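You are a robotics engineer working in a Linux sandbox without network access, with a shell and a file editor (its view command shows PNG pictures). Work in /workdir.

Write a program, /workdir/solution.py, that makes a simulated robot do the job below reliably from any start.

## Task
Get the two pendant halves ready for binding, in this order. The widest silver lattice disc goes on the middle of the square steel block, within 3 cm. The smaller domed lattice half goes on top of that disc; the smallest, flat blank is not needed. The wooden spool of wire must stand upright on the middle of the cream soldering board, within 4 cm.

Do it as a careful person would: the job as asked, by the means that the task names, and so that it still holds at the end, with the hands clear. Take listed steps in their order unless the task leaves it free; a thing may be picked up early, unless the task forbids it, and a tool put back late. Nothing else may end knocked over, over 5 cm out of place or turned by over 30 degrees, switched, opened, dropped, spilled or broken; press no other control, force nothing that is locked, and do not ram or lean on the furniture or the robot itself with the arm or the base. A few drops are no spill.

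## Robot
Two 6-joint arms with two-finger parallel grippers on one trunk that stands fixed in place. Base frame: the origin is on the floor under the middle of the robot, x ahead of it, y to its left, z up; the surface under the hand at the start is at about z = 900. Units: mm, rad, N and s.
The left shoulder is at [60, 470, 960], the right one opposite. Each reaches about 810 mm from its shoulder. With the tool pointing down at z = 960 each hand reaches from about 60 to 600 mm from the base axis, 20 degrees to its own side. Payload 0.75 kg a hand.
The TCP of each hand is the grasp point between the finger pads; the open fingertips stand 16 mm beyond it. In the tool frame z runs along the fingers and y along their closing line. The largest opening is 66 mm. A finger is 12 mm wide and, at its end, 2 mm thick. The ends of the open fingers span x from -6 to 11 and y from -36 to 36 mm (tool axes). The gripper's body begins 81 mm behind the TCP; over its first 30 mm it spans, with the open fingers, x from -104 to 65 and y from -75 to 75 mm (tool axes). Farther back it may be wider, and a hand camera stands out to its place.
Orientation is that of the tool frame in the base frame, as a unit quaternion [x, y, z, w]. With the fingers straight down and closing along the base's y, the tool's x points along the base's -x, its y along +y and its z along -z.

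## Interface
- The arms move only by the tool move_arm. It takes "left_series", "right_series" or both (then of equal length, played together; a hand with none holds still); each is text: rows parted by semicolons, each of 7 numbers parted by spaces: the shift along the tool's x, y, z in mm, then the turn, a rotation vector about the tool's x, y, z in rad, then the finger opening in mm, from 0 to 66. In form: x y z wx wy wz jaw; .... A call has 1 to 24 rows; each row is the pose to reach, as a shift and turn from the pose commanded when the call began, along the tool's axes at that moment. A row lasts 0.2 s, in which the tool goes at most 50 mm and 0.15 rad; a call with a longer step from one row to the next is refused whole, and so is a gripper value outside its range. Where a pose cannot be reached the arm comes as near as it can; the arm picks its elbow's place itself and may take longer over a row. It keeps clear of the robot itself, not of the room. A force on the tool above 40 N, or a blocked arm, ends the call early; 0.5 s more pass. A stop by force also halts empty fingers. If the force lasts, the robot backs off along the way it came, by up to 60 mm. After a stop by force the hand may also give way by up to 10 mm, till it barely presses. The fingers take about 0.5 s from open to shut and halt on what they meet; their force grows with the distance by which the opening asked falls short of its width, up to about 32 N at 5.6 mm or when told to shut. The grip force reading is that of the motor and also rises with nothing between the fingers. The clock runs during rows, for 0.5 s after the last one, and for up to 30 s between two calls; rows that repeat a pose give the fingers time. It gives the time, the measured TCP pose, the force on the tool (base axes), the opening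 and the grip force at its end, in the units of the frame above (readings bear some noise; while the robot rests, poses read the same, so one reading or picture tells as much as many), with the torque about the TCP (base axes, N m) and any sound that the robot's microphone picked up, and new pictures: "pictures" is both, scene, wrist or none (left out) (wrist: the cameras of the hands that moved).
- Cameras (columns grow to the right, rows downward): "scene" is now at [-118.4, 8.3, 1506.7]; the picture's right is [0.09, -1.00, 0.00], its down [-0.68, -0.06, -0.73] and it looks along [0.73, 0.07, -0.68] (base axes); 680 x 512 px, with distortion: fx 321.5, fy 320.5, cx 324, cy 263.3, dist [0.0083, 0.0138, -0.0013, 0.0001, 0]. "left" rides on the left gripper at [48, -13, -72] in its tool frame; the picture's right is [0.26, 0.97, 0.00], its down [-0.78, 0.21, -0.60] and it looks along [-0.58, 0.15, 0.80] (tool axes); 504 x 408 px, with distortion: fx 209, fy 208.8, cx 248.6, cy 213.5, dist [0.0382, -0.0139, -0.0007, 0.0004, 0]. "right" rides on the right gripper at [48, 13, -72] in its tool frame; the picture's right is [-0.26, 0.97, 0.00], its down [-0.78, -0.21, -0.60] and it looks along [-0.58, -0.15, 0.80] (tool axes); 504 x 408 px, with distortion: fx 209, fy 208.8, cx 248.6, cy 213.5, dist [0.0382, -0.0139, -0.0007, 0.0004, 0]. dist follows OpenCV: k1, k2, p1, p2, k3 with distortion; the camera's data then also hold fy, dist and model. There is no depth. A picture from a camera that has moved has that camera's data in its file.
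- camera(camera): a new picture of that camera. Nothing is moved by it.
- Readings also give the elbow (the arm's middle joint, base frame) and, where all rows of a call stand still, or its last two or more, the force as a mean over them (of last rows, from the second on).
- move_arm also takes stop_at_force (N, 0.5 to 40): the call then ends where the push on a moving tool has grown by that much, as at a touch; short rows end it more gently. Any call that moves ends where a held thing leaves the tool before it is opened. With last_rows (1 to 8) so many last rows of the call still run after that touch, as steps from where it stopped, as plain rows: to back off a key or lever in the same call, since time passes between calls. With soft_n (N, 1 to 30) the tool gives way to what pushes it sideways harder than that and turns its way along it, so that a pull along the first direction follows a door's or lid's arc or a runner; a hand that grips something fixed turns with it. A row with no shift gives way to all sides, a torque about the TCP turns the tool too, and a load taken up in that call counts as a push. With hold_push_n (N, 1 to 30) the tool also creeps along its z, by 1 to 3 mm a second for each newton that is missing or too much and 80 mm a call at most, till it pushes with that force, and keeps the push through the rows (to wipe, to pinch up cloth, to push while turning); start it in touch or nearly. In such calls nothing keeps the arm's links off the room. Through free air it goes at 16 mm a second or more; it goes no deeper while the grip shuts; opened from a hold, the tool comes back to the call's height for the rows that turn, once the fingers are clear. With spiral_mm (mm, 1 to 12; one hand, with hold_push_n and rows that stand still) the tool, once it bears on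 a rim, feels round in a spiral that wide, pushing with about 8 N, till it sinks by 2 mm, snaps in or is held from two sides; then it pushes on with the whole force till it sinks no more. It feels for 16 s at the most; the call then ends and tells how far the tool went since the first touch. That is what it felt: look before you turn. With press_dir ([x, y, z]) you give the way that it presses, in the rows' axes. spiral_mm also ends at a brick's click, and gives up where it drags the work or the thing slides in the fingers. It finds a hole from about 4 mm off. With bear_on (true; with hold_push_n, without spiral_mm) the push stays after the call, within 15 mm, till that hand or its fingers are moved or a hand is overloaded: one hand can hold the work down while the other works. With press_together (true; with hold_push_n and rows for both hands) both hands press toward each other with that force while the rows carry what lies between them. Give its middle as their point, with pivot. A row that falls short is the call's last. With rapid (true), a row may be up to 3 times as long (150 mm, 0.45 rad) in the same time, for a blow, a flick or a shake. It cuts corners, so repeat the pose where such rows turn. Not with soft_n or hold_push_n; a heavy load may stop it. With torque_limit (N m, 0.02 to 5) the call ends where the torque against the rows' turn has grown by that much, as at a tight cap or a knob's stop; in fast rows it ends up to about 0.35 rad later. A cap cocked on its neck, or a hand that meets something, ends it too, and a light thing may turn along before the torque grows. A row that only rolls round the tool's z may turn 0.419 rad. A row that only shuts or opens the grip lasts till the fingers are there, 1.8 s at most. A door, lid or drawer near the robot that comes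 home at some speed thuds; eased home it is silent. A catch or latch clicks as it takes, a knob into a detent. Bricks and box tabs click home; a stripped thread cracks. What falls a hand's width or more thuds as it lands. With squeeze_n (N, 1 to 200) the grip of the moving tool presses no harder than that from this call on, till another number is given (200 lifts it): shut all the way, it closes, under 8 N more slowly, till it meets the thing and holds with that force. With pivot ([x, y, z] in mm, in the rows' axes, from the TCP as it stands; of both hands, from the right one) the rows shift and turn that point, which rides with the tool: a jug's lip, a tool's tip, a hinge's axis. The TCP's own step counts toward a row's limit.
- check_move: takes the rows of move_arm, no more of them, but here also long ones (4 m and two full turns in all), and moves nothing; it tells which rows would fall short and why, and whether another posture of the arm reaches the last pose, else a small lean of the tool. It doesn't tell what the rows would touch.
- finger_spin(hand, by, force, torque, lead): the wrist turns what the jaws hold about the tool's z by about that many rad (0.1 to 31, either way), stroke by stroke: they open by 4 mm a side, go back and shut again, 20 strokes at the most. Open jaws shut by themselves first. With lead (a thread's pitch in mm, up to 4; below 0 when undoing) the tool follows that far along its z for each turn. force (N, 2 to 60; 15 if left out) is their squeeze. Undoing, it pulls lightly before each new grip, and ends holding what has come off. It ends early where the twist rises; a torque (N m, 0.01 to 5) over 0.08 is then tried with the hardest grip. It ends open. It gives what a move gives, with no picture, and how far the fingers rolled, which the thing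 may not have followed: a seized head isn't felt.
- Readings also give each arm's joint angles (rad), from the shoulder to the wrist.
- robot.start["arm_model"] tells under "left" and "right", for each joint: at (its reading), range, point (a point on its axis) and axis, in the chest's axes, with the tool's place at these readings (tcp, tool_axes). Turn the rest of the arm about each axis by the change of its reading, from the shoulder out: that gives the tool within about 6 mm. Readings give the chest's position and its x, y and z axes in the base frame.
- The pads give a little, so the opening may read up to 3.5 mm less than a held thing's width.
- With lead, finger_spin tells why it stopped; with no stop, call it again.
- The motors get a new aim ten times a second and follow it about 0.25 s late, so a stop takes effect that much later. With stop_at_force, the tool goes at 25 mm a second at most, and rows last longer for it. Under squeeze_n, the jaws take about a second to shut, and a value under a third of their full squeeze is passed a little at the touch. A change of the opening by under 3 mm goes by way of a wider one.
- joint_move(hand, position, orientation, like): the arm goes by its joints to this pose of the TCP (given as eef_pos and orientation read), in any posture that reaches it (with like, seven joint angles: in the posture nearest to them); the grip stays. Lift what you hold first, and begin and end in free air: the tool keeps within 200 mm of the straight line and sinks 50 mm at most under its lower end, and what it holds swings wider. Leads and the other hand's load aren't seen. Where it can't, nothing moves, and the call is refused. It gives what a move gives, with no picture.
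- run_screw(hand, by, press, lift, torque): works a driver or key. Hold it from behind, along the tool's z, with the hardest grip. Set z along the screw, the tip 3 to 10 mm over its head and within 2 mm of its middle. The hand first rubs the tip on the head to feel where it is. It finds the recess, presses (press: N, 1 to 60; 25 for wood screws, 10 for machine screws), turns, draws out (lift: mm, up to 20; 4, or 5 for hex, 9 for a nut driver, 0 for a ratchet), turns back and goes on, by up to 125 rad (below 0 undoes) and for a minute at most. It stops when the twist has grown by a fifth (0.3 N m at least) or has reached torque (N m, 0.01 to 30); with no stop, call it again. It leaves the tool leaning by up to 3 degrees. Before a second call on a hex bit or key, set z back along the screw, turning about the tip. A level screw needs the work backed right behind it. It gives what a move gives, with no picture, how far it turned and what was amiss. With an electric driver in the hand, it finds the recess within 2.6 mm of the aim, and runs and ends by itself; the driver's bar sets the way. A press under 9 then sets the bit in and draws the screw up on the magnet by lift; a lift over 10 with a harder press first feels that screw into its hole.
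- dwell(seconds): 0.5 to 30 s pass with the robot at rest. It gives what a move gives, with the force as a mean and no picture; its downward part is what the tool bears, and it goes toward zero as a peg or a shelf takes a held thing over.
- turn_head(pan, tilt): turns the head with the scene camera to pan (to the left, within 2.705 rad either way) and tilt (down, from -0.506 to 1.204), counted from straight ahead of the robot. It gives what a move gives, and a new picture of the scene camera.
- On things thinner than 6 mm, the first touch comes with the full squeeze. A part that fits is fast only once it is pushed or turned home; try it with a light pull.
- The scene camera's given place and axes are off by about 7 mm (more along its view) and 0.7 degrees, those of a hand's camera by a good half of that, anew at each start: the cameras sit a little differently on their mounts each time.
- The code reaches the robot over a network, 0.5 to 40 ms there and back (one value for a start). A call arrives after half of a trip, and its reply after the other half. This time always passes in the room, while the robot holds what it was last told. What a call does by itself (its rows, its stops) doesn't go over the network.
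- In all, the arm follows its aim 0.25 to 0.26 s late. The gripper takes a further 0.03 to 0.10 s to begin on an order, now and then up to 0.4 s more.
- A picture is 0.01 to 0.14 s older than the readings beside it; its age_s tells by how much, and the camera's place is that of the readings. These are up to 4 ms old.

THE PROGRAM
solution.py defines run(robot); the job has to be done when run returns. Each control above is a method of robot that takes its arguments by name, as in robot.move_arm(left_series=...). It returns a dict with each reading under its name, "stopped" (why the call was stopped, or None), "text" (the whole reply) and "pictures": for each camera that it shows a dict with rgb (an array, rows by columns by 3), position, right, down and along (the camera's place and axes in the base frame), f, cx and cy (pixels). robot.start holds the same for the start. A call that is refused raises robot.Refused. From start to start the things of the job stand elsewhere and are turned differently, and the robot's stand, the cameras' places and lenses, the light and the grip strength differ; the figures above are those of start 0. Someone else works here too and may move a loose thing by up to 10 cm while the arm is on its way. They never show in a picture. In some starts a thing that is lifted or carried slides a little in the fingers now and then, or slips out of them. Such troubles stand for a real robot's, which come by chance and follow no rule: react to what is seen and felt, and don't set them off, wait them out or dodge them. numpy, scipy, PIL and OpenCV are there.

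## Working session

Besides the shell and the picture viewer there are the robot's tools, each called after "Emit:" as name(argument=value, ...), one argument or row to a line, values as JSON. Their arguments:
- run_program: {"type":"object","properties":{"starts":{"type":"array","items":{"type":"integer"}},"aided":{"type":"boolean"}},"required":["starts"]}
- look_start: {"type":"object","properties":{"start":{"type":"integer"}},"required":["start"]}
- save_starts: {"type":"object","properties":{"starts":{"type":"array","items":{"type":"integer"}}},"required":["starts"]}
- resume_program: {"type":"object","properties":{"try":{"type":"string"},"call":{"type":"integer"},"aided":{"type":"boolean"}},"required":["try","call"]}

Start 0 reads:
time: 0.0
left_eef_pos: [302.9, 331.6, 1102.6]
left_orientation: [0.0, 1.0, 0.003, -0.004]
left_force: [-0.2, 1.0, -0.5]
left_torque: [0.01, -0.03, -0.02]
left_finger_gap: 66.1
left_grip_force: 0.1
left_joint angles: [0.518, -0.251, 0.0, 1.698, 0.0, 1.703, 0.517]
left_elbow: [46.0, 478.0, 1264.9]
right_eef_pos: [300.5, -470.3, 1158.6]
right_orientation: [0.002, 1.0, -0.001, -0.003]
right_force: [0.1, -0.2, -0.4]
right_torque: [-0.03, 0.04, -0.04]
right_finger_gap: 66.1
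right_grip_force: 0.1
right_joint angles: [0.0, -0.337, 0.0, 1.583, -0.002, 1.901, 0.002]
right_elbow: [17.1, -469.9, 1263.2]
chest position: [-0.1, -0.1, 960.0]
chest axes: [[1.0, 0.0, 0.0], [0.0, 1.0, 0.0], [0.0, 0.0, 1.0]]
head pan, tilt: [0.094, 0.747]
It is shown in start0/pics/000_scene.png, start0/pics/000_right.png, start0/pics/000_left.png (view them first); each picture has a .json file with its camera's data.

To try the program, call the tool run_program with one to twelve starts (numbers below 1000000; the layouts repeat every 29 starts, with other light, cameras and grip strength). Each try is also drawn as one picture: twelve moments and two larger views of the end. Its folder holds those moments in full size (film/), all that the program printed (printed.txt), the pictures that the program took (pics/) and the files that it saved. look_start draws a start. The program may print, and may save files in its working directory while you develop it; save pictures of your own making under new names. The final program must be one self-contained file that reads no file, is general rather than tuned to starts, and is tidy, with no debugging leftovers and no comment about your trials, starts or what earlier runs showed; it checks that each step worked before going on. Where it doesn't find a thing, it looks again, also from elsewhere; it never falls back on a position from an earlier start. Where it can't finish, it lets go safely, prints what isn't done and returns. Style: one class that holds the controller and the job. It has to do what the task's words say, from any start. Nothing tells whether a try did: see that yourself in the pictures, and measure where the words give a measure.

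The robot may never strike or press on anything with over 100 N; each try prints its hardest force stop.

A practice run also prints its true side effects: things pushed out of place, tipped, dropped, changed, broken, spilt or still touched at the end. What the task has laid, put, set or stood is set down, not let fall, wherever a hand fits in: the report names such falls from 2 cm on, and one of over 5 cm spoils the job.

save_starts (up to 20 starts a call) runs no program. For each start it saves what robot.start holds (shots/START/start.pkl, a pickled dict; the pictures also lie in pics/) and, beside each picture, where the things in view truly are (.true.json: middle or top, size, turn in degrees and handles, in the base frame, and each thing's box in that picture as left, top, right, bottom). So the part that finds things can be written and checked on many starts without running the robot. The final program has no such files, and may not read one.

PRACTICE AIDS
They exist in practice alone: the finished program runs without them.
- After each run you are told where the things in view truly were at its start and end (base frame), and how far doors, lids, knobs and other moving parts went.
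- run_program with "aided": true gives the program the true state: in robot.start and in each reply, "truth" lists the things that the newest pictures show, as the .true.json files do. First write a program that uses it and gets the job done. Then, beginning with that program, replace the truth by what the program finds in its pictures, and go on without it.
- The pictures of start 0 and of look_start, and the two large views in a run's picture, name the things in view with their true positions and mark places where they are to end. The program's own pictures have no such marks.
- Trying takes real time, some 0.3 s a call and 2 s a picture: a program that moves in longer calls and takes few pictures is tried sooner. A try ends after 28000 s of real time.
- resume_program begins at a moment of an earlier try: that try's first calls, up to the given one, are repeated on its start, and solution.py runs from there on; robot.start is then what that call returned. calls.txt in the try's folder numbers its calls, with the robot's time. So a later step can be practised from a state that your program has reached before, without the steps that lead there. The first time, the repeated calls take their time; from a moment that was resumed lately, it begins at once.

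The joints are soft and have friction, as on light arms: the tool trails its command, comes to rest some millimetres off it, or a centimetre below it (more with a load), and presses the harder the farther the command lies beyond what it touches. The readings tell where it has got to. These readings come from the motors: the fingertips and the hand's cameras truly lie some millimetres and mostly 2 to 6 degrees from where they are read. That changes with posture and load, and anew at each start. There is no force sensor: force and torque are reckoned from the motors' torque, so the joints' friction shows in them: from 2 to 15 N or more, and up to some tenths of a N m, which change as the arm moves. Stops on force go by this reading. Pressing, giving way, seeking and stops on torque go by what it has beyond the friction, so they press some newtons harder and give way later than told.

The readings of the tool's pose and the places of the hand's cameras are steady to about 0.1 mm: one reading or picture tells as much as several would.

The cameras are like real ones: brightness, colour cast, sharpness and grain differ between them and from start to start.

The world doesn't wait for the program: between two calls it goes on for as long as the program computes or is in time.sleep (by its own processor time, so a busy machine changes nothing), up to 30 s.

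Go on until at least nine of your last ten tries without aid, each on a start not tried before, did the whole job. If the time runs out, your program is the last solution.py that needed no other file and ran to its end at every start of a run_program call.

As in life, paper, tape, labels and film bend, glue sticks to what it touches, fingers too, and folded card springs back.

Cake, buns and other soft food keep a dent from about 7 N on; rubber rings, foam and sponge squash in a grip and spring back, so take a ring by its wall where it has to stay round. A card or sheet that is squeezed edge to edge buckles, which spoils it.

```bash
cd /workdir; ls -laR . | head -50; cat start0/pics/*.json; nproc; free -g; python3 -c "import cv2, numpy, scipy; print(cv2.__version__, numpy.__version__, scipy.__version__)"
```

```text
.:
total 16
drwxr-xr-x  4 agent agent 4096 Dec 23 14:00 .
drwxr-xr-x 22 root  root  4096 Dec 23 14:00 ..
drwxr-xr-x  2 agent agent 4096 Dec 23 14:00 pics
drwxr-xr-x  3 agent agent 4096 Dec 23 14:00 start0

./pics:
total 8
drwxr-xr-x 2 agent agent 4096 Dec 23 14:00 .
drwxr-xr-x 4 agent agent 4096 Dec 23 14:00 ..

./start0:
total 12
drwxr-xr-x 3 agent agent 4096 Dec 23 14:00 .
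drwxr-xr-x 4 agent agent 4096 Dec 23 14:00 ..
drwxr-xr-x 2 agent agent 4096 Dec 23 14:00 pics

./start0/pics:
total 984
drwxr-xr-x 2 agent agent   4096 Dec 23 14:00 .
drwxr-xr-x 3 agent agent   4096 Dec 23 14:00 ..
-rw-r--r-- 1 agent agent    273 Jan  1  1970 000_left.json
-rw-r--r-- 1 agent agent 291619 Jan  1  1970 000_left.png
-rw-r--r-- 1 agent agent    276 Jan  1  1970 000_right.json
-rw-r--r-- 1 agent agent 266845 Jan  1  1970 000_right.png
-rw-r--r-- 1 agent agent    272 Jan  1  1970 000_scene.json
-rw-r--r-- 1 agent agent 421823 Jan  1  1970 000_scene.png
{"position": [254.2, 318.7, 1174.6], "right": [-0.2542, 0.9671, 0.0059], "down": [0.78, 0.2014, 0.5925], "along": [0.5719, 0.1553, -0.8056], "f": 209.0, "cx": 248.6, "cy": 213.5, "fy": 208.8, "dist": [0.0382, -0.0139, -0.0007, 0.0004, 0], "model": "radial", "age_s": 0.113}{"position": [252.5, -457.8, 1230.9], "right": [0.2604, 0.9655, -0.0036], "down": [0.778, -0.2076, 0.593], "along": [0.5718, -0.1572, -0.8051], "f": 209.0, "cx": 248.6, "cy": 213.5, "fy": 208.8, "dist": [0.0382, -0.0139, -0.0007, 0.0004, 0], "model": "radial", "age_s": 0.111}{"position": [-118.4, 8.3, 1506.7], "right": [0.0939, -0.9956, 0.0], "down": [-0.6762, -0.0638, -0.734], "along": [0.7307, 0.0689, -0.6792], "f": 321.5, "cx": 324.0, "cy": 263.3, "fy": 320.5, "dist": [0.0083, 0.0138, -0.0013, 0.0001, 0], "model": "radial", "age_s": 0.117}2
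               total        used        free      shared  buff/cache   available
Mem:               3           0           3           0           0           3
Swap:              0           0           0
4.12.0 2.3.5 1.16.1
```

View /workdir/start0/pics/000_scene.png

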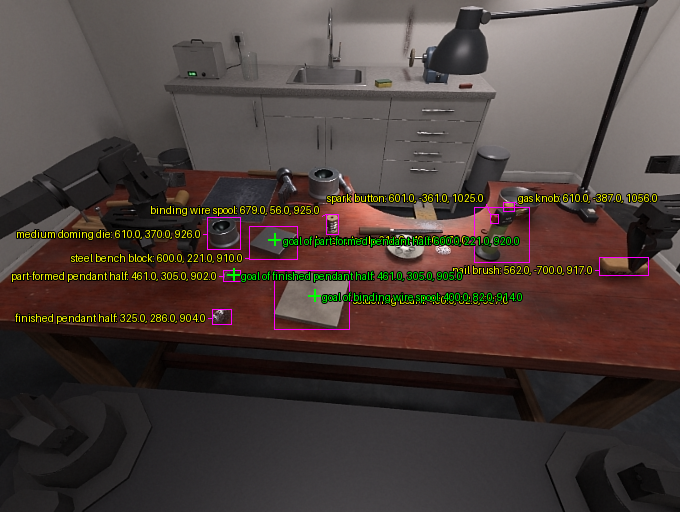

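View /workdir/start0/pics/000_right.png

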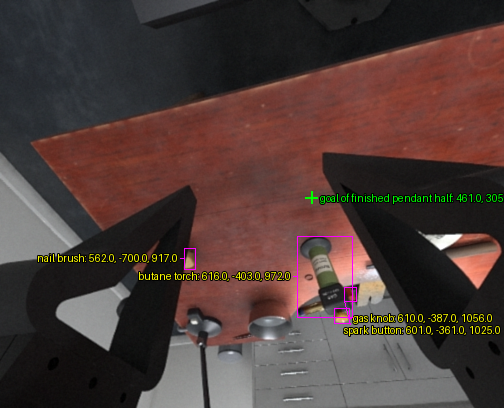

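View /workdir/start0/pics/000_left.png

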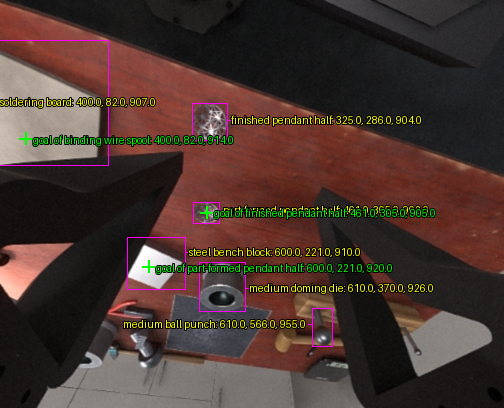

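Emit:
save_starts(
  starts=[0,1,2,3,4,5,6,7,8,9,10,11,12,13,14,15,16,17,18,19],
)

```text
shots/0: start.pkl, pics/000_scene.true.json, pics/000_right.true.json, pics/000_left.true.json
shots/1: start.pkl, pics/000_scene.true.json, pics/000_right.true.json, pics/000_left.true.json
shots/2: start.pkl, pics/000_scene.true.json, pics/000_right.true.json, pics/000_left.true.json
shots/3: start.pkl, pics/000_scene.true.json, pics/000_right.true.json, pics/000_left.true.json
shots/4: start.pkl, pics/000_scene.true.json, pics/000_right.true.json, pics/000_left.true.json
shots/5: start.pkl, pics/000_scene.true.json, pics/000_right.true.json, pics/000_left.true.json
shots/6: start.pkl, pics/000_scene.true.json, pics/000_right.true.json, pics/000_left.true.json
shots/7: start.pkl, pics/000_scene.true.json, pics/000_right.true.json, pics/000_left.true.json
shots/8: start.pkl, pics/000_scene.true.json, pics/000_right.true.json, pics/000_left.true.json
shots/9: start.pkl, pics/000_scene.true.json, pics/000_right.true.json, pics/000_left.true.json
shots/10: start.pkl, pics/000_scene.true.json, pics/000_right.true.json, pics/000_left.true.json
shots/11: start.pkl, pics/000_scene.true.json, pics/000_right.true.json, pics/000_left.true.json
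shots/12: start.pkl, pics/000_scene.true.json, pics/000_right.true.json, pics/000_left.true.json
shots/13: start.pkl, pics/000_scene.true.json, pics/000_right.true.json, pics/000_left.true.json
shots/14: start.pkl, pics/000_scene.true.json, pics/000_right.true.json, pics/000_left.true.json
shots/15: start.pkl, pics/000_scene.true.json, pics/000_right.true.json, pics/000_left.true.json
shots/16: start.pkl, pics/000_scene.true.json, pics/000_right.true.json, pics/000_left.true.json
shots/17: start.pkl, pics/000_scene.true.json, pics/000_right.true.json, pics/000_left.true.json
shots/18: start.pkl, pics/000_scene.true.json, pics/000_right.true.json, pics/000_left.true.json
shots/19: start.pkl, pics/000_scene.true.json, pics/000_right.true.json, pics/000_left.true.json
```

```bash
cd /workdir; ls -R shots | head -30; ls pics | head; cat shots/0/pics/*scene*.true.json
```

```text
shots:
0
1
10
11
12
13
14
15
16
17
18
19
2
3
4
5
6
7
8
9

shots/0:
pics
start.pkl

shots/0/pics:
000_left.json
000_left.png
000_left.true.json
{"time_s": 0.0, "things": [{"name": "part-formed pendant half", "centre": [461.0, 305.0, 902.0], "size": [41.0, 41.0, 5.0], "yaw": 46.0, "tilt": 0, "foot_top_z": [900.0, 905.0], "box": [223, 270, 240, 281]}, {"name": "steel bench block", "top": [600.0, 221.0, 920.0], "size": [80.0, 80.0], "yaw": 63.0}, {"name": "finished pendant half", "centre": [325.0, 286.0, 904.0], "size": [41.0, 41.0, 8.0], "yaw": 131.0, "tilt": 0, "foot_top_z": [900.0, 908.0], "box": [212, 309, 231, 324]}, {"name": "binding wire spool", "centre": [679.0, 56.0, 925.0], "size": [33.0, 33.0, 50.0], "yaw": -179.0, "tilt": 0, "foot_top_z": [900.0, 950.0], "box": [326, 214, 338, 234]}, {"name": "soldering board", "top": [400.0, 82.0, 914.0], "size": [120.0, 120.0], "yaw": -11.0}, {"name": "soldering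 board", "centre": [400.0, 82.0, 907.0], "size": [150.0, 150.0, 14.0], "yaw": -9.0, "tilt": 0, "foot_top_z": [900.0, 914.0], "box": [274, 270, 349, 329]}, {"name": "gas knob", "centre": [610.0, -387.0, 1056.0], "handles": [[610.0, -387.0, 1058.0]], "moves": "turns", "axis": [0.0, 0.0, 1.0], "pivot": [610.0, -387.0, 1045.0], "now": 0.0, "shut_open": [0.0, 90.0], "box": [503, 202, 514, 211]}, {"name": "spark button", "centre": [601.0, -361.0, 1025.0], "handles": [[599.0, -357.0, 1025.0]], "moves": "slides", "axis": [0.34, -0.94, 0.0], "now": -0.0, "shut_open": [0.0, 5.0], "box": [490, 214, 498, 223]}, {"name": "medium doming die", "centre": [610.0, 370.0, 926.0], "size": [87.0, 87.0, 52.0], "yaw": -90.0, "tilt": 0, "foot_top_z": [900.0, 952.0], "box": [207, 217, 240, 249]}, {"name": "steel bench block", "centre": [600.0, 221.0, 910.0], "size": [100.0, 100.0, 20.0], "yaw": 69.0, "tilt": 0, "foot_top_z": [900.0, 920.0], "box": [249, 226, 297, 259]}, {"name": "butane torch", "centre": [616.0, -403.0, 972.0], "size": [102.0, 68.0, 145.0], "yaw": -70.0, "tilt": 0, "foot_top_z": [900.0, 1045.0], "box": [474, 207, 529, 262]}, {"name": "medium ball punch", "centre": [610.0, 566.0, 955.0], "size": [32.0, 32.0, 94.0], "yaw": -90.0, "tilt": 180, "foot_top_z": [908.0, 1002.0]}, {"name": "nail brush", "centre": [562.0, -700.0, 917.0], "size": [95.0, 36.0, 34.0], "yaw": -90.0, "tilt": 0, "foot_top_z": [900.0, 934.0], "box": [599, 257, 648, 275]}]}
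```

Emit:
save_starts(
  starts=[20,21,22,23,24,25,26,27,28,29,30,31,32,33,34,35,36,37,38,39],
)

```text
shots/20: start.pkl, pics/000_scene.true.json, pics/000_right.true.json, pics/000_left.true.json
shots/21: start.pkl, pics/000_scene.true.json, pics/000_right.true.json, pics/000_left.true.json
shots/22: start.pkl, pics/000_scene.true.json, pics/000_right.true.json, pics/000_left.true.json
shots/23: start.pkl, pics/000_scene.true.json, pics/000_right.true.json, pics/000_left.true.json
shots/24: start.pkl, pics/000_scene.true.json, pics/000_right.true.json, pics/000_left.true.json
shots/25: start.pkl, pics/000_scene.true.json, pics/000_right.true.json, pics/000_left.true.json
shots/26: start.pkl, pics/000_scene.true.json, pics/000_right.true.json, pics/000_left.true.json
shots/27: start.pkl, pics/000_scene.true.json, pics/000_right.true.json, pics/000_left.true.json
shots/28: start.pkl, pics/000_scene.true.json, pics/000_right.true.json, pics/000_left.true.json
shots/29: start.pkl, pics/000_scene.true.json, pics/000_right.true.json, pics/000_left.true.json
shots/30: start.pkl, pics/000_scene.true.json, pics/000_right.true.json, pics/000_left.true.json
shots/31: start.pkl, pics/000_scene.true.json, pics/000_right.true.json, pics/000_left.true.json
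shots/32: start.pkl, pics/000_scene.true.json, pics/000_right.true.json, pics/000_left.true.json
shots/33: start.pkl, pics/000_scene.true.json, pics/000_right.true.json, pics/000_left.true.json
shots/34: start.pkl, pics/000_scene.true.json, pics/000_right.true.json, pics/000_left.true.json
shots/35: start.pkl, pics/000_scene.true.json, pics/000_right.true.json, pics/000_left.true.json
shots/36: start.pkl, pics/000_scene.true.json, pics/000_right.true.json, pics/000_left.true.json
shots/37: start.pkl, pics/000_scene.true.json, pics/000_right.true.json, pics/000_left.true.json
shots/38: start.pkl, pics/000_scene.true.json, pics/000_right.true.json, pics/000_left.true.json
shots/39: start.pkl, pics/000_scene.true.json, pics/000_right.true.json, pics/000_left.true.json
```

```bash
cd /workdir; cat > summ.py <<'E'
import json,glob,pickle,sys
import numpy as np
for s in range(0,31):
    d={}
    for c in ['scene','left','right']:
        t=json.load(open(f'shots/{s}/pics/000_{c}.true.json'))
        for th in t['things']:
            if 'centre' in th: d[th['name']]=th
    st=pickle.load(open(f'shots/{s}/start.pkl','rb'))
    print('==',s, st['left_eef_pos'], st['right_eef_pos'], st.get('head pan, tilt'))
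    for k,v in d.items():
        if 'size' in v: print('   ',k,v['centre'],v['size'],v['yaw'],v['tilt'])
E
python3 summ.py; python3 -c "
import pickle
st=pickle.load(open('shots/0/start.pkl','rb'))
for k,v in st.items():
    if k=='pictures':
        for c,p in v.items(): print(c,{a:(b if a!='rgb' else b.shape) for a,b in p.items()})
    else: print(k,':',v)
"
```

```text
== 0 [302.9, 331.6, 1102.6] [300.5, -470.3, 1158.6] [0.094, 0.747]
    part-formed pendant half [461.0, 305.0, 902.0] [41.0, 41.0, 5.0] 46.0 0
    finished pendant half [325.0, 286.0, 904.0] [41.0, 41.0, 8.0] 131.0 0
    binding wire spool [679.0, 56.0, 925.0] [33.0, 33.0, 50.0] -179.0 0
    soldering board [400.0, 82.0, 907.0] [150.0, 150.0, 14.0] -9.0 0
    medium doming die [610.0, 370.0, 926.0] [87.0, 87.0, 52.0] -90.0 0
    steel bench block [600.0, 221.0, 910.0] [100.0, 100.0, 20.0] 69.0 0
    butane torch [616.0, -403.0, 972.0] [102.0, 68.0, 145.0] -70.0 0
    medium ball punch [610.0, 566.0, 955.0] [32.0, 32.0, 94.0] -90.0 180
    nail brush [562.0, -700.0, 917.0] [95.0, 36.0, 34.0] -90.0 0
== 1 [299.8, 189.5, 1101.4] [285.1, -52.8, 1099.9] [0.065, 0.803]
    part-formed pendant half [295.0, 302.0, 902.0] [41.0, 41.0, 5.0] -1.0 0
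    finished pendant half [317.0, 102.0, 904.0] [41.0, 41.0, 8.0] 85.0 0
    binding wire spool [585.0, 31.0, 925.0] [33.0, 33.0, 50.0] -177.0 0
    soldering board [371.0, -62.0, 907.0] [150.0, 150.0, 14.0] -36.0 0
    steel bench block [486.0, 123.0, 910.0] [100.0, 100.0, 20.0] -170.0 0
    medium doming die [560.0, 320.0, 926.0] [87.0, 87.0, 52.0] -90.0 0
    silver ring [514.0, -286.0, 906.0] [20.0, 17.0, 5.0] -90.0 0
    parts dish [494.0, -280.0, 909.0] [104.0, 99.0, 18.0] -90.0 0
    hand file [569.0, -275.0, 911.0] [250.0, 22.0, 22.0] -86.0 0
    medium ball punch [560.0, 516.0, 955.0] [32.0, 32.0, 94.0] -90.0 180
== 2 [337.0, 248.1, 1101.9] [285.1, -54.2, 1100.5] [0.222, 0.908]
    part-formed pendant half [451.0, 289.0, 902.0] [41.0, 41.0, 5.0] -116.0 0
    finished pendant half [308.0, 41.0, 904.0] [41.0, 41.0, 8.0] 92.0 0
    binding wire spool [537.0, 12.0, 925.0] [33.0, 33.0, 50.0] -71.0 0
    soldering board [370.0, -103.0, 907.0] [150.0, 150.0, 14.0] -63.0 0
    medium doming die [560.0, 320.0, 926.0] [87.0, 87.0, 52.0] -90.0 0
    medium ball punch [560.0, 516.0, 955.0] [32.0, 32.0, 94.0] -90.0 180
    steel bench block [638.0, 107.0, 910.0] [100.0, 100.0, 20.0] -28.0 0
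    silver ring [612.0, -286.0, 906.0] [20.0, 17.0, 5.0] -90.0 0
    small ball punch [560.0, 568.0, 953.0] [25.0, 25.0, 90.0] -90.0 180
    parts dish [592.0, -280.0, 909.0] [104.0, 99.0, 18.0] -90.0 0
== 3 [295.8, 195.7, 1101.5] [287.7, -37.8, 1100.1] [0.091, 0.698]
    part-formed pendant half [357.0, 235.0, 902.0] [41.0, 41.0, 5.0] -152.0 0
    finished pendant half [394.0, 85.0, 904.0] [41.0, 41.0, 8.0] -83.0 0
    binding wire spool [634.0, 77.0, 925.0] [33.0, 33.0, 50.0] 116.0 0
    soldering board [327.0, -112.0, 907.0] [150.0, 150.0, 14.0] -154.0 0
    steel bench block [491.0, 194.0, 910.0] [100.0, 100.0, 20.0] 87.0 0
    medium doming die [560.0, 320.0, 926.0] [87.0, 87.0, 52.0] -90.0 0
    silver ring [575.0, -251.0, 906.0] [20.0, 17.0, 5.0] -90.0 0
    parts dish [555.0, -244.0, 909.0] [104.0, 99.0, 18.0] -90.0 0
    hand file [630.0, -239.0, 911.0] [250.0, 22.0, 22.0] -86.0 0
    medium ball punch [560.0, 516.0, 955.0] [32.0, 32.0, 94.0] -90.0 180
== 4 [296.7, 194.1, 1101.2] [274.6, -93.3, 1101.3] [0.094, 0.937]
    part-formed pendant half [377.0, 209.0, 902.0] [41.0, 41.0, 5.0] -39.0 0
    finished pendant half [280.0, 58.0, 904.0] [41.0, 41.0, 8.0] -30.0 0
    binding wire spool [611.0, -61.0, 925.0] [33.0, 33.0, 50.0] 179.0 0
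    soldering board [332.0, -167.0, 907.0] [150.0, 150.0, 14.0] 0.0 0
    steel bench block [512.0, 194.0, 910.0] [100.0, 100.0, 20.0] -133.0 0
    medium doming die [560.0, 320.0, 926.0] [87.0, 87.0, 52.0] -90.0 0
    silver ring [575.0, -318.0, 906.0] [20.0, 17.0, 5.0] -90.0 0
    parts dish [555.0, -312.0, 909.0] [104.0, 99.0, 18.0] -90.0 0
    hand file [630.0, -307.0, 911.0] [250.0, 22.0, 22.0] -86.0 0
    medium ball punch [560.0, 516.0, 955.0] [32.0, 32.0, 94.0] -90.0 180
== 5 [316.0, 160.6, 1101.1] [268.3, -111.1, 1101.0] [-0.051, 0.689]
    part-formed pendant half [290.0, 210.0, 902.0] [41.0, 41.0, 5.0] 89.0 0
    finished pendant half [363.0, -8.0, 904.0] [41.0, 41.0, 8.0] -57.0 0
    binding wire spool [535.0, -152.0, 925.0] [33.0, 33.0, 50.0] 45.0 0
    soldering board [343.0, -154.0, 907.0] [150.0, 150.0, 14.0] 118.0 0
    steel bench block [525.0, 55.0, 910.0] [100.0, 100.0, 20.0] -56.0 0
    medium doming die [560.0, 220.0, 926.0] [87.0, 87.0, 52.0] -90.0 0
    silver ring [495.0, -387.0, 906.0] [20.0, 17.0, 5.0] -90.0 0
    medium ball punch [560.0, 416.0, 955.0] [32.0, 32.0, 94.0] -90.0 180
    parts dish [475.0, -380.0, 909.0] [104.0, 99.0, 18.0] -90.0 0
    hand file [550.0, -375.0, 911.0] [250.0, 22.0, 22.0] -86.0 0
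== 6 [270.4, 319.7, 1197.2] [300.8, -470.4, 1158.1] [0.091, 0.808]
    part-formed pendant half [393.0, 434.0, 902.0] [41.0, 41.0, 5.0] 49.0 0
    finished pendant half [282.0, 272.0, 904.0] [41.0, 41.0, 8.0] 78.0 0
    binding wire spool [485.0, 166.0, 925.0] [33.0, 33.0, 50.0] -71.0 0
    butane torch [566.0, -387.0, 972.0] [102.0, 68.0, 145.0] -70.0 0
    nail brush [512.0, -700.0, 917.0] [95.0, 36.0, 34.0] -90.0 0
    medium doming die [560.0, 370.0, 926.0] [87.0, 87.0, 52.0] -90.0 0
    pendant blank [565.0, -251.0, 901.0] [41.0, 41.0, 2.0] -90.0 0
    soldering board [323.0, 1.0, 907.0] [150.0, 150.0, 14.0] 61.0 0
    medium ball punch [560.0, 566.0, 955.0] [32.0, 32.0, 94.0] -90.0 180
    burnt ring [660.0, -391.0, 902.0] [21.0, 18.0, 5.0] -60.0 0
== 7 [329.6, 257.0, 1101.9] [277.8, -84.5, 1121.5] [0.058, 0.82]
    part-formed pendant half [465.0, 176.0, 902.0] [41.0, 41.0, 5.0] -13.0 0
    finished pendant half [373.0, 176.0, 904.0] [41.0, 41.0, 8.0] 17.0 0
    binding wire spool [636.0, 29.0, 925.0] [33.0, 33.0, 50.0] 16.0 0
    soldering board [358.0, -80.0, 907.0] [150.0, 150.0, 14.0] -21.0 0
    medium doming die [610.0, 320.0, 926.0] [87.0, 87.0, 52.0] -90.0 0
    steel bench block [604.0, 162.0, 910.0] [100.0, 100.0, 20.0] -109.0 0
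    silver ring [625.0, -255.0, 906.0] [20.0, 17.0, 5.0] -90.0 0
    parts dish [605.0, -249.0, 909.0] [104.0, 99.0, 18.0] -90.0 0
    small ball punch [610.0, 568.0, 953.0] [25.0, 25.0, 90.0] -90.0 180
== 8 [379.5, 370.4, 1102.1] [300.7, -470.0, 1158.2] [0.119, 0.681]
    part-formed pendant half [364.0, 334.0, 902.0] [41.0, 41.0, 5.0] -70.0 0
    finished pendant half [353.0, 225.0, 904.0] [41.0, 41.0, 8.0] 1.0 0
    binding wire spool [683.0, 71.0, 925.0] [33.0, 33.0, 50.0] 15.0 0
    medium doming die [560.0, 370.0, 926.0] [87.0, 87.0, 52.0] -90.0 0
    steel bench block [544.0, 141.0, 910.0] [100.0, 100.0, 20.0] 164.0 0
    small ball punch [560.0, 618.0, 953.0] [25.0, 25.0, 90.0] -90.0 180
    butane torch [597.0, -476.0, 972.0] [102.0, 68.0, 145.0] -70.0 0
    smaller ball punch [560.0, 670.0, 952.0] [20.0, 20.0, 88.0] -90.0 180
    nail brush [512.0, -700.0, 917.0] [95.0, 36.0, 34.0] -90.0 0
    punch rack [560.0, 670.0, 920.0] [270.0, 60.0, 40.0] -90.0 0
    pendant blank [596.0, -340.0, 901.0] [41.0, 41.0, 2.0] -90.0 0
    slim ball punch [560.0, 722.0, 951.0] [16.0, 16.0, 86.0] -90.0 180
== 9 [341.6, 306.1, 1103.1] [282.5, -66.6, 1100.0] [-0.108, 0.923]
    part-formed pendant half [277.0, 260.0, 902.0] [41.0, 41.0, 5.0] -154.0 0
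    finished pendant half [262.0, 197.0, 904.0] [41.0, 41.0, 8.0] 7.0 0
    binding wire spool [560.0, -57.0, 925.0] [33.0, 33.0, 50.0] 171.0 0
    soldering board [305.0, -136.0, 907.0] [150.0, 150.0, 14.0] -100.0 0
    steel bench block [514.0, 196.0, 910.0] [100.0, 100.0, 20.0] 48.0 0
    medium doming die [560.0, 370.0, 926.0] [87.0, 87.0, 52.0] -90.0 0
    silver ring [530.0, -236.0, 906.0] [20.0, 17.0, 5.0] -90.0 0
    parts dish [510.0, -230.0, 909.0] [104.0, 99.0, 18.0] -90.0 0
    medium ball punch [560.0, 566.0, 955.0] [32.0, 32.0, 94.0] -90.0 180
    hand file [585.0, -225.0, 911.0] [250.0, 22.0, 22.0] -86.0 0
== 10 [292.2, 200.6, 1101.4] [283.4, -62.3, 1100.6] [0.286, 0.86]
    part-formed pendant half [309.0, 283.0, 902.0] [41.0, 41.0, 5.0] -152.0 0
    finished pendant half [311.0, 2.0, 904.0] [41.0, 41.0, 8.0] -97.0 0
    binding wire spool [529.0, 27.0, 925.0] [33.0, 33.0, 50.0] -143.0 0
    soldering board [361.0, -136.0, 907.0] [150.0, 150.0, 14.0] -172.0 0
    medium doming die [560.0, 370.0, 926.0] [87.0, 87.0, 52.0] -90.0 0
    steel bench block [620.0, 168.0, 910.0] [100.0, 100.0, 20.0] 86.0 0
    silver ring [575.0, -280.0, 906.0] [20.0, 17.0, 5.0] -90.0 0
    parts dish [555.0, -274.0, 909.0] [104.0, 99.0, 18.0] -90.0 0
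    hand file [630.0, -269.0, 911.0] [250.0, 22.0, 22.0] -86.0 0
== 11 [309.3, 282.5, 1159.1] [288.9, -31.0, 1099.6] [0.086, 0.824]
    part-formed pendant half [334.0, 307.0, 902.0] [41.0, 41.0, 5.0] 35.0 0
    finished pendant half [267.0, 103.0, 904.0] [41.0, 41.0, 8.0] -45.0 0
    binding wire spool [659.0, 144.0, 925.0] [33.0, 33.0, 50.0] 0.0 0
    soldering board [316.0, -109.0, 907.0] [150.0, 150.0, 14.0] -131.0 0
    medium doming die [560.0, 320.0, 926.0] [87.0, 87.0, 52.0] -90.0 0
    steel bench block [524.0, 147.0, 910.0] [100.0, 100.0, 20.0] 148.0 0
    silver ring [575.0, -241.0, 906.0] [20.0, 17.0, 5.0] -90.0 0
    parts dish [555.0, -234.0, 909.0] [104.0, 99.0, 18.0] -90.0 0
    hand file [630.0, -229.0, 911.0] [250.0, 22.0, 22.0] -86.0 0
    small ball punch [560.0, 568.0, 953.0] [25.0, 25.0, 90.0] -90.0 180
== 12 [270.2, 106.4, 1100.6] [264.5, -119.5, 1101.7] [0.084, 0.686]
    part-formed pendant half [432.0, 155.0, 902.0] [41.0, 41.0, 5.0] 173.0 0
    finished pendant half [449.0, 3.0, 904.0] [41.0, 41.0, 8.0] 51.0 0
    binding wire spool [565.0, -5.0, 925.0] [33.0, 33.0, 50.0] -27.0 0
    soldering board [472.0, -183.0, 907.0] [150.0, 150.0, 14.0] -155.0 0
    medium doming die [610.0, 270.0, 926.0] [87.0, 87.0, 52.0] -90.0 0
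    steel bench block [670.0, 107.0, 910.0] [100.0, 100.0, 20.0] 67.0 0
== 13 [257.9, 132.9, 1100.9] [271.3, -102.3, 1126.8] [0.326, 1.025]
    part-formed pendant half [250.0, 157.0, 902.0] [41.0, 41.0, 5.0] -26.0 0
    finished pendant half [326.0, 108.0, 904.0] [41.0, 41.0, 8.0] -44.0 0
    binding wire spool [564.0, -65.0, 925.0] [33.0, 33.0, 50.0] -145.0 0
    soldering board [342.0, -76.0, 907.0] [150.0, 150.0, 14.0] 80.0 0
    steel bench block [498.0, 144.0, 910.0] [100.0, 100.0, 20.0] 162.0 0
    silver ring [513.0, -287.0, 906.0] [20.0, 17.0, 5.0] -90.0 0
    parts dish [493.0, -280.0, 909.0] [104.0, 99.0, 18.0] -90.0 0
    hand file [568.0, -275.0, 911.0] [250.0, 22.0, 22.0] -86.0 0
    medium doming die [560.0, 320.0, 926.0] [87.0, 87.0, 52.0] -90.0 0
    pendant blank [503.0, -390.0, 901.0] [41.0, 41.0, 2.0] -90.0 0
== 14 [281.8, 215.0, 1160.4] [288.2, -33.7, 1100.3] [0.119, 0.803]
    part-formed pendant half [377.0, 261.0, 902.0] [41.0, 41.0, 5.0] 94.0 0
    finished pendant half [329.0, 98.0, 904.0] [41.0, 41.0, 8.0] 117.0 0
    binding wire spool [653.0, 47.0, 925.0] [33.0, 33.0, 50.0] -167.0 0
    soldering board [364.0, -38.0, 907.0] [150.0, 150.0, 14.0] -4.0 0
    silver ring [575.0, -222.0, 906.0] [20.0, 17.0, 5.0] -90.0 0
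    parts dish [555.0, -215.0, 909.0] [104.0, 99.0, 18.0] -90.0 0
    steel bench block [564.0, 154.0, 910.0] [100.0, 100.0, 20.0] 58.0 0
    hand file [630.0, -210.0, 911.0] [250.0, 22.0, 22.0] -86.0 0
    medium doming die [560.0, 420.0, 926.0] [87.0, 87.0, 52.0] -90.0 0
== 15 [307.6, 175.4, 1125.9] [277.5, -83.5, 1100.1] [0.037, 0.749]
    part-formed pendant half [439.0, 279.0, 902.0] [41.0, 41.0, 5.0] -126.0 0
    finished pendant half [406.0, 69.0, 904.0] [41.0, 41.0, 8.0] 99.0 0
    binding wire spool [548.0, 25.0, 925.0] [33.0, 33.0, 50.0] 34.0 0
    soldering board [345.0, -55.0, 907.0] [150.0, 150.0, 14.0] -171.0 0
    steel bench block [545.0, 157.0, 910.0] [100.0, 100.0, 20.0] -41.0 0
    silver ring [582.0, -286.0, 906.0] [20.0, 17.0, 5.0] -90.0 0
    medium doming die [610.0, 320.0, 926.0] [87.0, 87.0, 52.0] -90.0 0
    parts dish [562.0, -280.0, 909.0] [104.0, 99.0, 18.0] -90.0 0
    hand file [637.0, -275.0, 911.0] [250.0, 22.0, 22.0] -86.0 0
== 16 [339.4, 244.6, 1102.1] [285.1, -54.4, 1100.4] [0.253, 0.895]
    part-formed pendant half [326.0, 295.0, 902.0] [41.0, 41.0, 5.0] 72.0 0
    finished pendant half [376.0, 28.0, 904.0] [41.0, 41.0, 8.0] 162.0 0
    binding wire spool [682.0, 85.0, 925.0] [33.0, 33.0, 50.0] -36.0 0
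    soldering board [385.0, -93.0, 907.0] [150.0, 150.0, 14.0] -6.0 0
    medium doming die [560.0, 320.0, 926.0] [87.0, 87.0, 52.0] -90.0 0
    steel bench block [561.0, 208.0, 910.0] [100.0, 100.0, 20.0] -90.0 0
    silver ring [575.0, -196.0, 906.0] [20.0, 17.0, 5.0] -90.0 0
    parts dish [555.0, -190.0, 909.0] [104.0, 99.0, 18.0] -90.0 0
    medium ball punch [560.0, 516.0, 955.0] [32.0, 32.0, 94.0] -90.0 180
    hand file [630.0, -185.0, 911.0] [250.0, 22.0, 22.0] -86.0 0
== 17 [277.3, 85.7, 1100.5] [295.2, -196.0, 1101.2] [-0.349, 0.778]
    part-formed pendant half [436.0, 149.0, 902.0] [41.0, 41.0, 5.0] -59.0 0
    finished pendant half [289.0, -74.0, 904.0] [41.0, 41.0, 8.0] 160.0 0
    binding wire spool [621.0, -184.0, 925.0] [33.0, 33.0, 50.0] -137.0 0
    soldering board [301.0, -270.0, 907.0] [150.0, 150.0, 14.0] -94.0 0
    silver ring [525.0, -387.0, 906.0] [20.0, 17.0, 5.0] -90.0 0
    parts dish [505.0, -380.0, 909.0] [104.0, 99.0, 18.0] -90.0 0
    steel bench block [559.0, 1.0, 910.0] [100.0, 100.0, 20.0] -46.0 0
    hand file [580.0, -375.0, 911.0] [250.0, 22.0, 22.0] -86.0 0
    medium doming die [560.0, 220.0, 926.0] [87.0, 87.0, 52.0] -90.0 0
    pendant blank [515.0, -490.0, 901.0] [41.0, 41.0, 2.0] -90.0 0
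== 18 [261.8, 125.0, 1101.2] [268.9, -108.8, 1100.7] [-0.007, 0.721]
    part-formed pendant half [411.0, 43.0, 902.0] [41.0, 41.0, 5.0] -28.0 0
    finished pendant half [343.0, 33.0, 904.0] [41.0, 41.0, 8.0] 70.0 0
    binding wire spool [537.0, -53.0, 925.0] [33.0, 33.0, 50.0] 113.0 0
    soldering board [369.0, -197.0, 907.0] [150.0, 150.0, 14.0] -146.0 0
    steel bench block [574.0, 145.0, 910.0] [100.0, 100.0, 20.0] 151.0 0
    medium doming die [560.0, 270.0, 926.0] [87.0, 87.0, 52.0] -90.0 0
    parts dish [555.0, -360.0, 909.0] [104.0, 99.0, 18.0] -90.0 0
== 19 [260.1, 129.6, 1101.4] [272.9, -98.0, 1124.2] [0.021, 0.866]
    part-formed pendant half [247.0, 268.0, 902.0] [41.0, 41.0, 5.0] -86.0 0
    finished pendant half [264.0, 21.0, 904.0] [41.0, 41.0, 8.0] 146.0 0
    binding wire spool [562.0, -27.0, 925.0] [33.0, 33.0, 50.0] -177.0 0
    soldering board [333.0, -158.0, 907.0] [150.0, 150.0, 14.0] -101.0 0
    steel bench block [494.0, 85.0, 910.0] [100.0, 100.0, 20.0] -129.0 0
    silver ring [472.0, -313.0, 906.0] [21.0, 18.0, 5.0] -90.0 0
    medium doming die [560.0, 270.0, 926.0] [87.0, 87.0, 52.0] -90.0 0
    parts dish [460.0, -330.0, 909.0] [104.0, 99.0, 18.0] -90.0 0
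    hand file [535.0, -325.0, 911.0] [250.0, 22.0, 22.0] -86.0 0
== 20 [305.3, 287.2, 1160.4] [300.5, -470.2, 1158.5] [0.222, 0.695]
    part-formed pendant half [416.0, 237.0, 902.0] [41.0, 41.0, 5.0] 22.0 0
    finished pendant half [403.0, 308.0, 904.0] [41.0, 41.0, 8.0] 49.0 0
    binding wire spool [637.0, 205.0, 925.0] [33.0, 33.0, 50.0] 12.0 0
    butane torch [566.0, -425.0, 972.0] [102.0, 68.0, 145.0] -70.0 0
    steel bench block [535.0, 240.0, 910.0] [100.0, 100.0, 20.0] 96.0 0
    medium doming die [560.0, 370.0, 926.0] [87.0, 87.0, 52.0] -90.0 0
    nail brush [512.0, -700.0, 917.0] [95.0, 36.0, 34.0] -90.0 0
    soldering board [441.0, 12.0, 907.0] [150.0, 150.0, 14.0] -154.0 0
    pendant blank [565.0, -289.0, 901.0] [41.0, 41.0, 2.0] -90.0 0
    medium ball punch [560.0, 566.0, 955.0] [32.0, 32.0, 94.0] -90.0 180
    burnt ring [660.0, -429.0, 902.0] [21.0, 18.0, 5.0] -60.0 0
    silver ring [535.0, -186.0, 906.0] [22.0, 19.0, 5.0] -90.0 0
== 21 [354.5, 340.6, 1102.1] [300.6, -470.0, 1158.0] [0.188, 0.794]
    part-formed pendant half [266.0, 319.0, 902.0] [41.0, 41.0, 5.0] -103.0 0
    finished pendant half [280.0, 185.0, 904.0] [41.0, 41.0, 8.0] 132.0 0
    binding wire spool [495.0, 13.0, 925.0] [33.0, 33.0, 50.0] 117.0 0
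    medium doming die [560.0, 320.0, 926.0] [87.0, 87.0, 52.0] -90.0 0
    medium ball punch [560.0, 516.0, 955.0] [32.0, 32.0, 94.0] -90.0 180
    butane torch [566.0, -469.0, 972.0] [102.0, 68.0, 145.0] -70.0 0
    steel bench block [567.0, 184.0, 910.0] [100.0, 100.0, 20.0] -169.0 0
    smaller ball punch [560.0, 620.0, 952.0] [20.0, 20.0, 88.0] -90.0 180
    pendant blank [565.0, -333.0, 901.0] [41.0, 41.0, 2.0] -90.0 0
    punch rack [560.0, 620.0, 920.0] [270.0, 60.0, 40.0] -90.0 0
    soldering board [313.0, -8.0, 907.0] [150.0, 150.0, 14.0] 43.0 0
    slim ball punch [560.0, 672.0, 951.0] [16.0, 16.0, 86.0] -90.0 180
== 22 [307.2, 739.0, 1089.0] [266.5, -114.5, 1101.5] [-0.239, 0.843]
    part-formed pendant half [451.0, 202.0, 902.0] [41.0, 41.0, 5.0] 8.0 0
    finished pendant half [310.0, 96.0, 904.0] [41.0, 41.0, 8.0] 4.0 0
    binding wire spool [594.0, -2.0, 925.0] [33.0, 33.0, 50.0] 33.0 0
    soldering board [380.0, -243.0, 907.0] [150.0, 150.0, 14.0] 48.0 0
    smallest ball punch [610.0, 724.0, 950.0] [12.0, 12.0, 84.0] -90.0 180
    slim ball punch [610.0, 672.0, 951.0] [16.0, 16.0, 86.0] -90.0 180
    smaller ball punch [610.0, 620.0, 952.0] [20.0, 20.0, 88.0] -90.0 180
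    punch rack [610.0, 620.0, 920.0] [270.0, 60.0, 40.0] -90.0 0
    small ball punch [610.0, 568.0, 953.0] [25.0, 25.0, 90.0] -90.0 180
    medium ball punch [610.0, 516.0, 955.0] [32.0, 32.0, 94.0] -90.0 180
    silver ring [617.0, -299.0, 906.0] [21.0, 18.0, 5.0] -90.0 0
    parts dish [605.0, -316.0, 909.0] [104.0, 99.0, 18.0] -90.0 0
== 23 [296.2, 194.2, 1101.7] [283.8, -61.6, 1099.7] [0.213, 0.747]
    part-formed pendant half [335.0, 153.0, 902.0] [41.0, 41.0, 5.0] -178.0 0
    finished pendant half [379.0, 62.0, 904.0] [41.0, 41.0, 8.0] -80.0 0
    binding wire spool [628.0, -28.0, 925.0] [33.0, 33.0, 50.0] 42.0 0
    soldering board [352.0, -102.0, 907.0] [150.0, 150.0, 14.0] -14.0 0
    steel bench block [563.0, 192.0, 910.0] [100.0, 100.0, 20.0] -8.0 0
    medium doming die [560.0, 320.0, 926.0] [87.0, 87.0, 52.0] -90.0 0
    silver ring [610.0, -286.0, 906.0] [20.0, 17.0, 5.0] -90.0 0
    parts dish [590.0, -280.0, 909.0] [104.0, 99.0, 18.0] -90.0 0
    medium ball punch [560.0, 516.0, 955.0] [32.0, 32.0, 94.0] -90.0 180
== 24 [368.3, 348.2, 1128.2] [288.3, -32.5, 1099.6] [0.272, 0.75]
    part-formed pendant half [411.0, 320.0, 902.0] [41.0, 41.0, 5.0] 68.0 0
    finished pendant half [302.0, 168.0, 904.0] [41.0, 41.0, 8.0] 26.0 0
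    binding wire spool [497.0, 1.0, 925.0] [33.0, 33.0, 50.0] 162.0 0
    soldering board [319.0, 25.0, 907.0] [150.0, 150.0, 14.0] 27.0 0
    medium doming die [560.0, 370.0, 926.0] [87.0, 87.0, 52.0] -90.0 0
    silver ring [517.0, -237.0, 906.0] [20.0, 17.0, 5.0] -90.0 0
    medium ball punch [560.0, 566.0, 955.0] [32.0, 32.0, 94.0] -90.0 180
    steel bench block [566.0, 192.0, 910.0] [100.0, 100.0, 20.0] 128.0 0
    parts dish [497.0, -230.0, 909.0] [104.0, 99.0, 18.0] -90.0 0
    hand file [572.0, -225.0, 911.0] [250.0, 22.0, 22.0] -86.0 0
    small ball punch [560.0, 618.0, 953.0] [25.0, 25.0, 90.0] -90.0 180
== 25 [274.7, 94.5, 1101.5] [277.9, -82.4, 1101.3] [0.014, 0.866]
    part-formed pendant half [469.0, 105.0, 902.0] [41.0, 41.0, 5.0] 93.0 0
    finished pendant half [332.0, 92.0, 904.0] [41.0, 41.0, 8.0] -179.0 0
    binding wire spool [583.0, -88.0, 925.0] [33.0, 33.0, 50.0] 138.0 0
    soldering board [370.0, -131.0, 907.0] [150.0, 150.0, 14.0] -157.0 0
    steel bench block [587.0, 90.0, 910.0] [100.0, 100.0, 20.0] 160.0 0
    silver ring [625.0, -253.0, 906.0] [20.0, 17.0, 5.0] -90.0 0
    parts dish [605.0, -247.0, 909.0] [104.0, 99.0, 18.0] -90.0 0
    medium doming die [610.0, 320.0, 926.0] [87.0, 87.0, 52.0] -90.0 0
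== 26 [297.5, 193.4, 1101.3] [284.8, -55.9, 1099.9] [0.052, 0.716]
    part-formed pendant half [385.0, 296.0, 902.0] [41.0, 41.0, 5.0] 103.0 0
    finished pendant half [332.0, 99.0, 904.0] [41.0, 41.0, 8.0] 53.0 0
    binding wire spool [605.0, -66.0, 925.0] [33.0, 33.0, 50.0] -41.0 0
    soldering board [301.0, -183.0, 907.0] [150.0, 150.0, 14.0] -80.0 0
    steel bench block [536.0, 179.0, 910.0] [100.0, 100.0, 20.0] -50.0 0
    medium doming die [560.0, 320.0, 926.0] [87.0, 87.0, 52.0] -90.0 0
    silver ring [470.0, -287.0, 906.0] [22.0, 19.0, 5.0] -90.0 0
    parts dish [490.0, -280.0, 909.0] [104.0, 99.0, 18.0] -90.0 0
    hand file [565.0, -275.0, 911.0] [250.0, 22.0, 22.0] -86.0 0
    medium ball punch [560.0, 516.0, 955.0] [32.0, 32.0, 94.0] -90.0 180
    pendant blank [500.0, -390.0, 901.0] [41.0, 41.0, 2.0] -90.0 0
== 27 [336.4, 249.6, 1101.8] [300.3, -469.8, 1158.3] [0.253, 0.705]
    part-formed pendant half [368.0, 298.0, 902.0] [41.0, 41.0, 5.0] 170.0 0
    finished pendant half [267.0, 83.0, 904.0] [41.0, 41.0, 8.0] 149.0 0
    binding wire spool [564.0, 43.0, 925.0] [33.0, 33.0, 50.0] -61.0 0
    steel bench block [517.0, 162.0, 910.0] [100.0, 100.0, 20.0] -95.0 0
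    butane torch [522.0, -526.0, 972.0] [102.0, 68.0, 145.0] -70.0 0
    medium doming die [560.0, 320.0, 926.0] [87.0, 87.0, 52.0] -90.0 0
    pendant blank [521.0, -390.0, 901.0] [41.0, 41.0, 2.0] -90.0 0
    silver ring [511.0, -301.0, 906.0] [19.0, 16.0, 5.0] -90.0 0
    medium ball punch [560.0, 516.0, 955.0] [32.0, 32.0, 94.0] -90.0 180
    soldering board [363.0, -75.0, 907.0] [150.0, 150.0, 14.0] -63.0 0
    parts dish [511.0, -280.0, 909.0] [104.0, 99.0, 18.0] -90.0 0
== 28 [284.4, 57.8, 1100.4] [298.8, -190.7, 1102.1] [-0.129, 0.984]
    part-formed pendant half [434.0, 67.0, 902.0] [41.0, 41.0, 5.0] 10.0 0
    finished pendant half [258.0, 19.0, 904.0] [41.0, 41.0, 8.0] -16.0 0
    binding wire spool [547.0, -150.0, 925.0] [33.0, 33.0, 50.0] -89.0 0
    soldering board [338.0, -195.0, 907.0] [150.0, 150.0, 14.0] 8.0 0
    steel bench block [535.0, -12.0, 910.0] [100.0, 100.0, 20.0] -9.0 0
    silver ring [575.0, -369.0, 906.0] [20.0, 17.0, 5.0] -90.0 0
    parts dish [555.0, -363.0, 909.0] [104.0, 99.0, 18.0] -90.0 0
    medium doming die [560.0, 270.0, 926.0] [87.0, 87.0, 52.0] -90.0 0
    hand file [630.0, -358.0, 911.0] [250.0, 22.0, 22.0] -86.0 0
    pendant blank [565.0, -473.0, 901.0] [41.0, 41.0, 2.0] -90.0 0
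== 29 [315.7, 274.7, 1102.2] [300.6, -470.4, 1158.6] [0.503, 0.757]
    part-formed pendant half [461.0, 305.0, 902.0] [41.0, 41.0, 5.0] 46.0 0
    finished pendant half [325.0, 286.0, 904.0] [41.0, 41.0, 8.0] 131.0 0
    binding wire spool [679.0, 56.0, 925.0] [33.0, 33.0, 50.0] -179.0 0
    soldering board [400.0, 82.0, 907.0] [150.0, 150.0, 14.0] -9.0 0
    steel bench block [600.0, 221.0, 910.0] [100.0, 100.0, 20.0] 69.0 0
    medium doming die [610.0, 370.0, 926.0] [87.0, 87.0, 52.0] -90.0 0
    butane torch [616.0, -403.0, 972.0] [102.0, 68.0, 145.0] -70.0 0
    nail brush [562.0, -700.0, 917.0] [95.0, 36.0, 34.0] -90.0 0
    medium ball punch [610.0, 566.0, 955.0] [32.0, 32.0, 94.0] -90.0 180
== 30 [301.8, 185.8, 1101.7] [283.8, -60.8, 1099.7] [0.002, 0.667]
    part-formed pendant half [295.0, 302.0, 902.0] [41.0, 41.0, 5.0] -1.0 0
    finished pendant half [317.0, 102.0, 904.0] [41.0, 41.0, 8.0] 85.0 0
    binding wire spool [585.0, 31.0, 925.0] [33.0, 33.0, 50.0] -177.0 0
    soldering board [371.0, -62.0, 907.0] [150.0, 150.0, 14.0] -36.0 0
    steel bench block [486.0, 123.0, 910.0] [100.0, 100.0, 20.0] -170.0 0
    medium doming die [560.0, 320.0, 926.0] [87.0, 87.0, 52.0] -90.0 0
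    silver ring [514.0, -286.0, 906.0] [20.0, 17.0, 5.0] -90.0 0
    parts dish [494.0, -280.0, 909.0] [104.0, 99.0, 18.0] -90.0 0
    hand file [569.0, -275.0, 911.0] [250.0, 22.0, 22.0] -86.0 0
    medium ball punch [560.0, 516.0, 955.0] [32.0, 32.0, 94.0] -90.0 180
stopped : None
text : time: 0.0
left_eef_pos: [302.9, 331.6, 1102.6]
left_orientation: [0.0, 1.0, 0.003, -0.004]
left_force: [-0.2, 1.0, -0.5]
left_torque: [0.01, -0.03, -0.02]
left_finger_gap: 66.1
left_grip_force: 0.1
left_joint angles: [0.518, -0.251, 0.0, 1.698, 0.0, 1.703, 0.517]
left_elbow: [46.0, 478.0, 1264.9]
right_eef_pos: [300.5, -470.3, 1158.6]
right_orientation: [0.002, 1.0, -0.001, -0.003]
right_force: [0.1, -0.2, -0.4]
right_torque: [-0.03, 0.04, -0.04]
right_finger_gap: 66.1
right_grip_force: 0.1
right_joint angles: [0.0, -0.337, 0.0, 1.583, -0.002, 1.901, 0.002]
right_elbow: [17.1, -469.9, 1263.2]
chest position: [-0.1, -0.1, 960.0]
chest axes: [[1.0, 0.0, 0.0], [0.0, 1.0, 0.0], [0.0, 0.0, 1.0]]
head pan, tilt: [0.094, 0.747]
time : 0.0
left_eef_pos : [302.9, 331.6, 1102.6]
left_orientation : [0.0, 1.0, 0.003, -0.004]
left_force : [-0.2, 1.0, -0.5]
left_torque : [0.01, -0.03, -0.02]
left_finger_gap : 66.1
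left_grip_force : 0.1
left_joint angles : [0.518, -0.251, 0.0, 1.698, 0.0, 1.703, 0.517]
left_elbow : [46.0, 478.0, 1264.9]
right_eef_pos : [300.5, -470.3, 1158.6]
right_orientation : [0.002, 1.0, -0.001, -0.003]
right_force : [0.1, -0.2, -0.4]
right_torque : [-0.03, 0.04, -0.04]
right_finger_gap : 66.1
right_grip_force : 0.1
right_joint angles : [0.0, -0.337, 0.0, 1.583, -0.002, 1.901, 0.002]
right_elbow : [17.1, -469.9, 1263.2]
chest position : [-0.1, -0.1, 960.0]
chest axes : [[1.0, 0.0, 0.0], [0.0, 1.0, 0.0], [0.0, 0.0, 1.0]]
head pan, tilt : [0.094, 0.747]
scene {'position': array([-118.4,    8.3, 1506.7]), 'right': array([ 0.0939, -0.9956,  0.    ]), 'down': array([-0.6762, -0.0638, -0.734 ]), 'along': array([ 0.7307,  0.0689, -0.6792]), 'f': 321.5, 'cx': 324.0, 'cy': 263.3, 'fy': 320.5, 'dist': array([ 0.0083,  0.0138, -0.0013,  0.0001,  0.    ]), 'model': 'radial', 'age_s': 0.117, 'rgb': (512, 680, 3)}
right {'position': array([ 252.5, -457.8, 1230.9]), 'right': array([ 0.2604,  0.9655, -0.0036]), 'down': array([ 0.778 , -0.2076,  0.593 ]), 'along': array([ 0.5718, -0.1572, -0.8051]), 'f': 209.0, 'cx': 248.6, 'cy': 213.5, 'fy': 208.8, 'dist': array([ 0.0382, -0.0139, -0.0007,  0.0004,  0.    ]), 'model': 'radial', 'age_s': 0.111, 'rgb': (408, 504, 3)}
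left {'position': array([ 254.2,  318.7, 1174.6]), 'right': array([-0.2542,  0.9671,  0.0059]), 'down': array([0.78  , 0.2014, 0.5925]), 'along': array([ 0.5719,  0.1553, -0.8056]), 'f': 209.0, 'cx': 248.6, 'cy': 213.5, 'fy': 208.8, 'dist': array([ 0.0382, -0.0139, -0.0007,  0.0004,  0.    ]), 'model': 'radial', 'age_s': 0.113, 'rgb': (408, 504, 3)}
arm_model : {'left': {'at': [0.51819, -0.25045, 0.0, 1.69786, -0.00052, 1.70274, 0.51679], 'range': [[-3.05433, 3.05433], [-1.81514, 1.22173], [0.0, 0.0], [0.03491, 3.10669], [-3.05433, 3.05433], [-1.8326, 2.19911], [-3.05433, 3.05433]], 'point': [[60.0, 470.0, -48.0], [60.0, 470.0, 0.0], [60.0, 470.0, 0.0], [45.5, 478.3, 305.4], [217.9, 379.9, 330.0], [304.1, 330.8, 342.3], [303.4, 331.3, 237.6]], 'axis': [[0.0, 0.0, -1.0], [0.4954, 0.8687, 0.0], [0.0, 0.0, 0.0], [0.4954, 0.8687, 0.0], [-0.8621, 0.4916, -0.1232], [0.4953, 0.8687, 0.0006], [0.0071, -0.0048, 1.0]], 'slides': [False, False, False, False, False, False, False], 'tcp': [302.8, 331.7, 142.6], 'tool_axes': [[-1.0, 0.0006, 0.0063], [0.0006, 1.0, 0.0048], [-0.0063, 0.0048, -1.0]]}, 'right': {'at': [0.00035, -0.33598, 0.0, 1.58371, -0.00175, 1.90031, 0.00192], 'range': [[-3.05433, 3.05433], [-1.81514, 1.22173], [0.0, 0.0], [0.03491, 3.10669], [-3.05433, 3.05433], [-1.8326, 2.19911], [-3.05433, 3.05433]], 'point': [[60.0, -470.0, -48.1], [60.0, -470.0, 0.0], [60.0, -470.0, 0.0], [17.3, -470.0, 302.9], [206.9, -469.9, 366.4], [301.8, -469.9, 398.1], [301.1, -470.1, 293.4]], 'axis': [[0.0, 0.0, 1.0], [-0.0004, 1.0, 0.0], [0.0, 0.0, 0.0], [-0.0004, 1.0, 0.0], [0.9482, 0.0004, 0.3176], [0.0002, 1.0, -0.0016], [-0.0062, -0.0016, -1.0]], 'slides': [False, False, False, False, False, False, False], 'tcp': [300.6, -470.2, 198.4], 'tool_axes': [[-1.0, 0.0029, 0.0054], [0.0029, 1.0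, -0.0016], [-0.0054, -0.0016, -1.0]]}}
```

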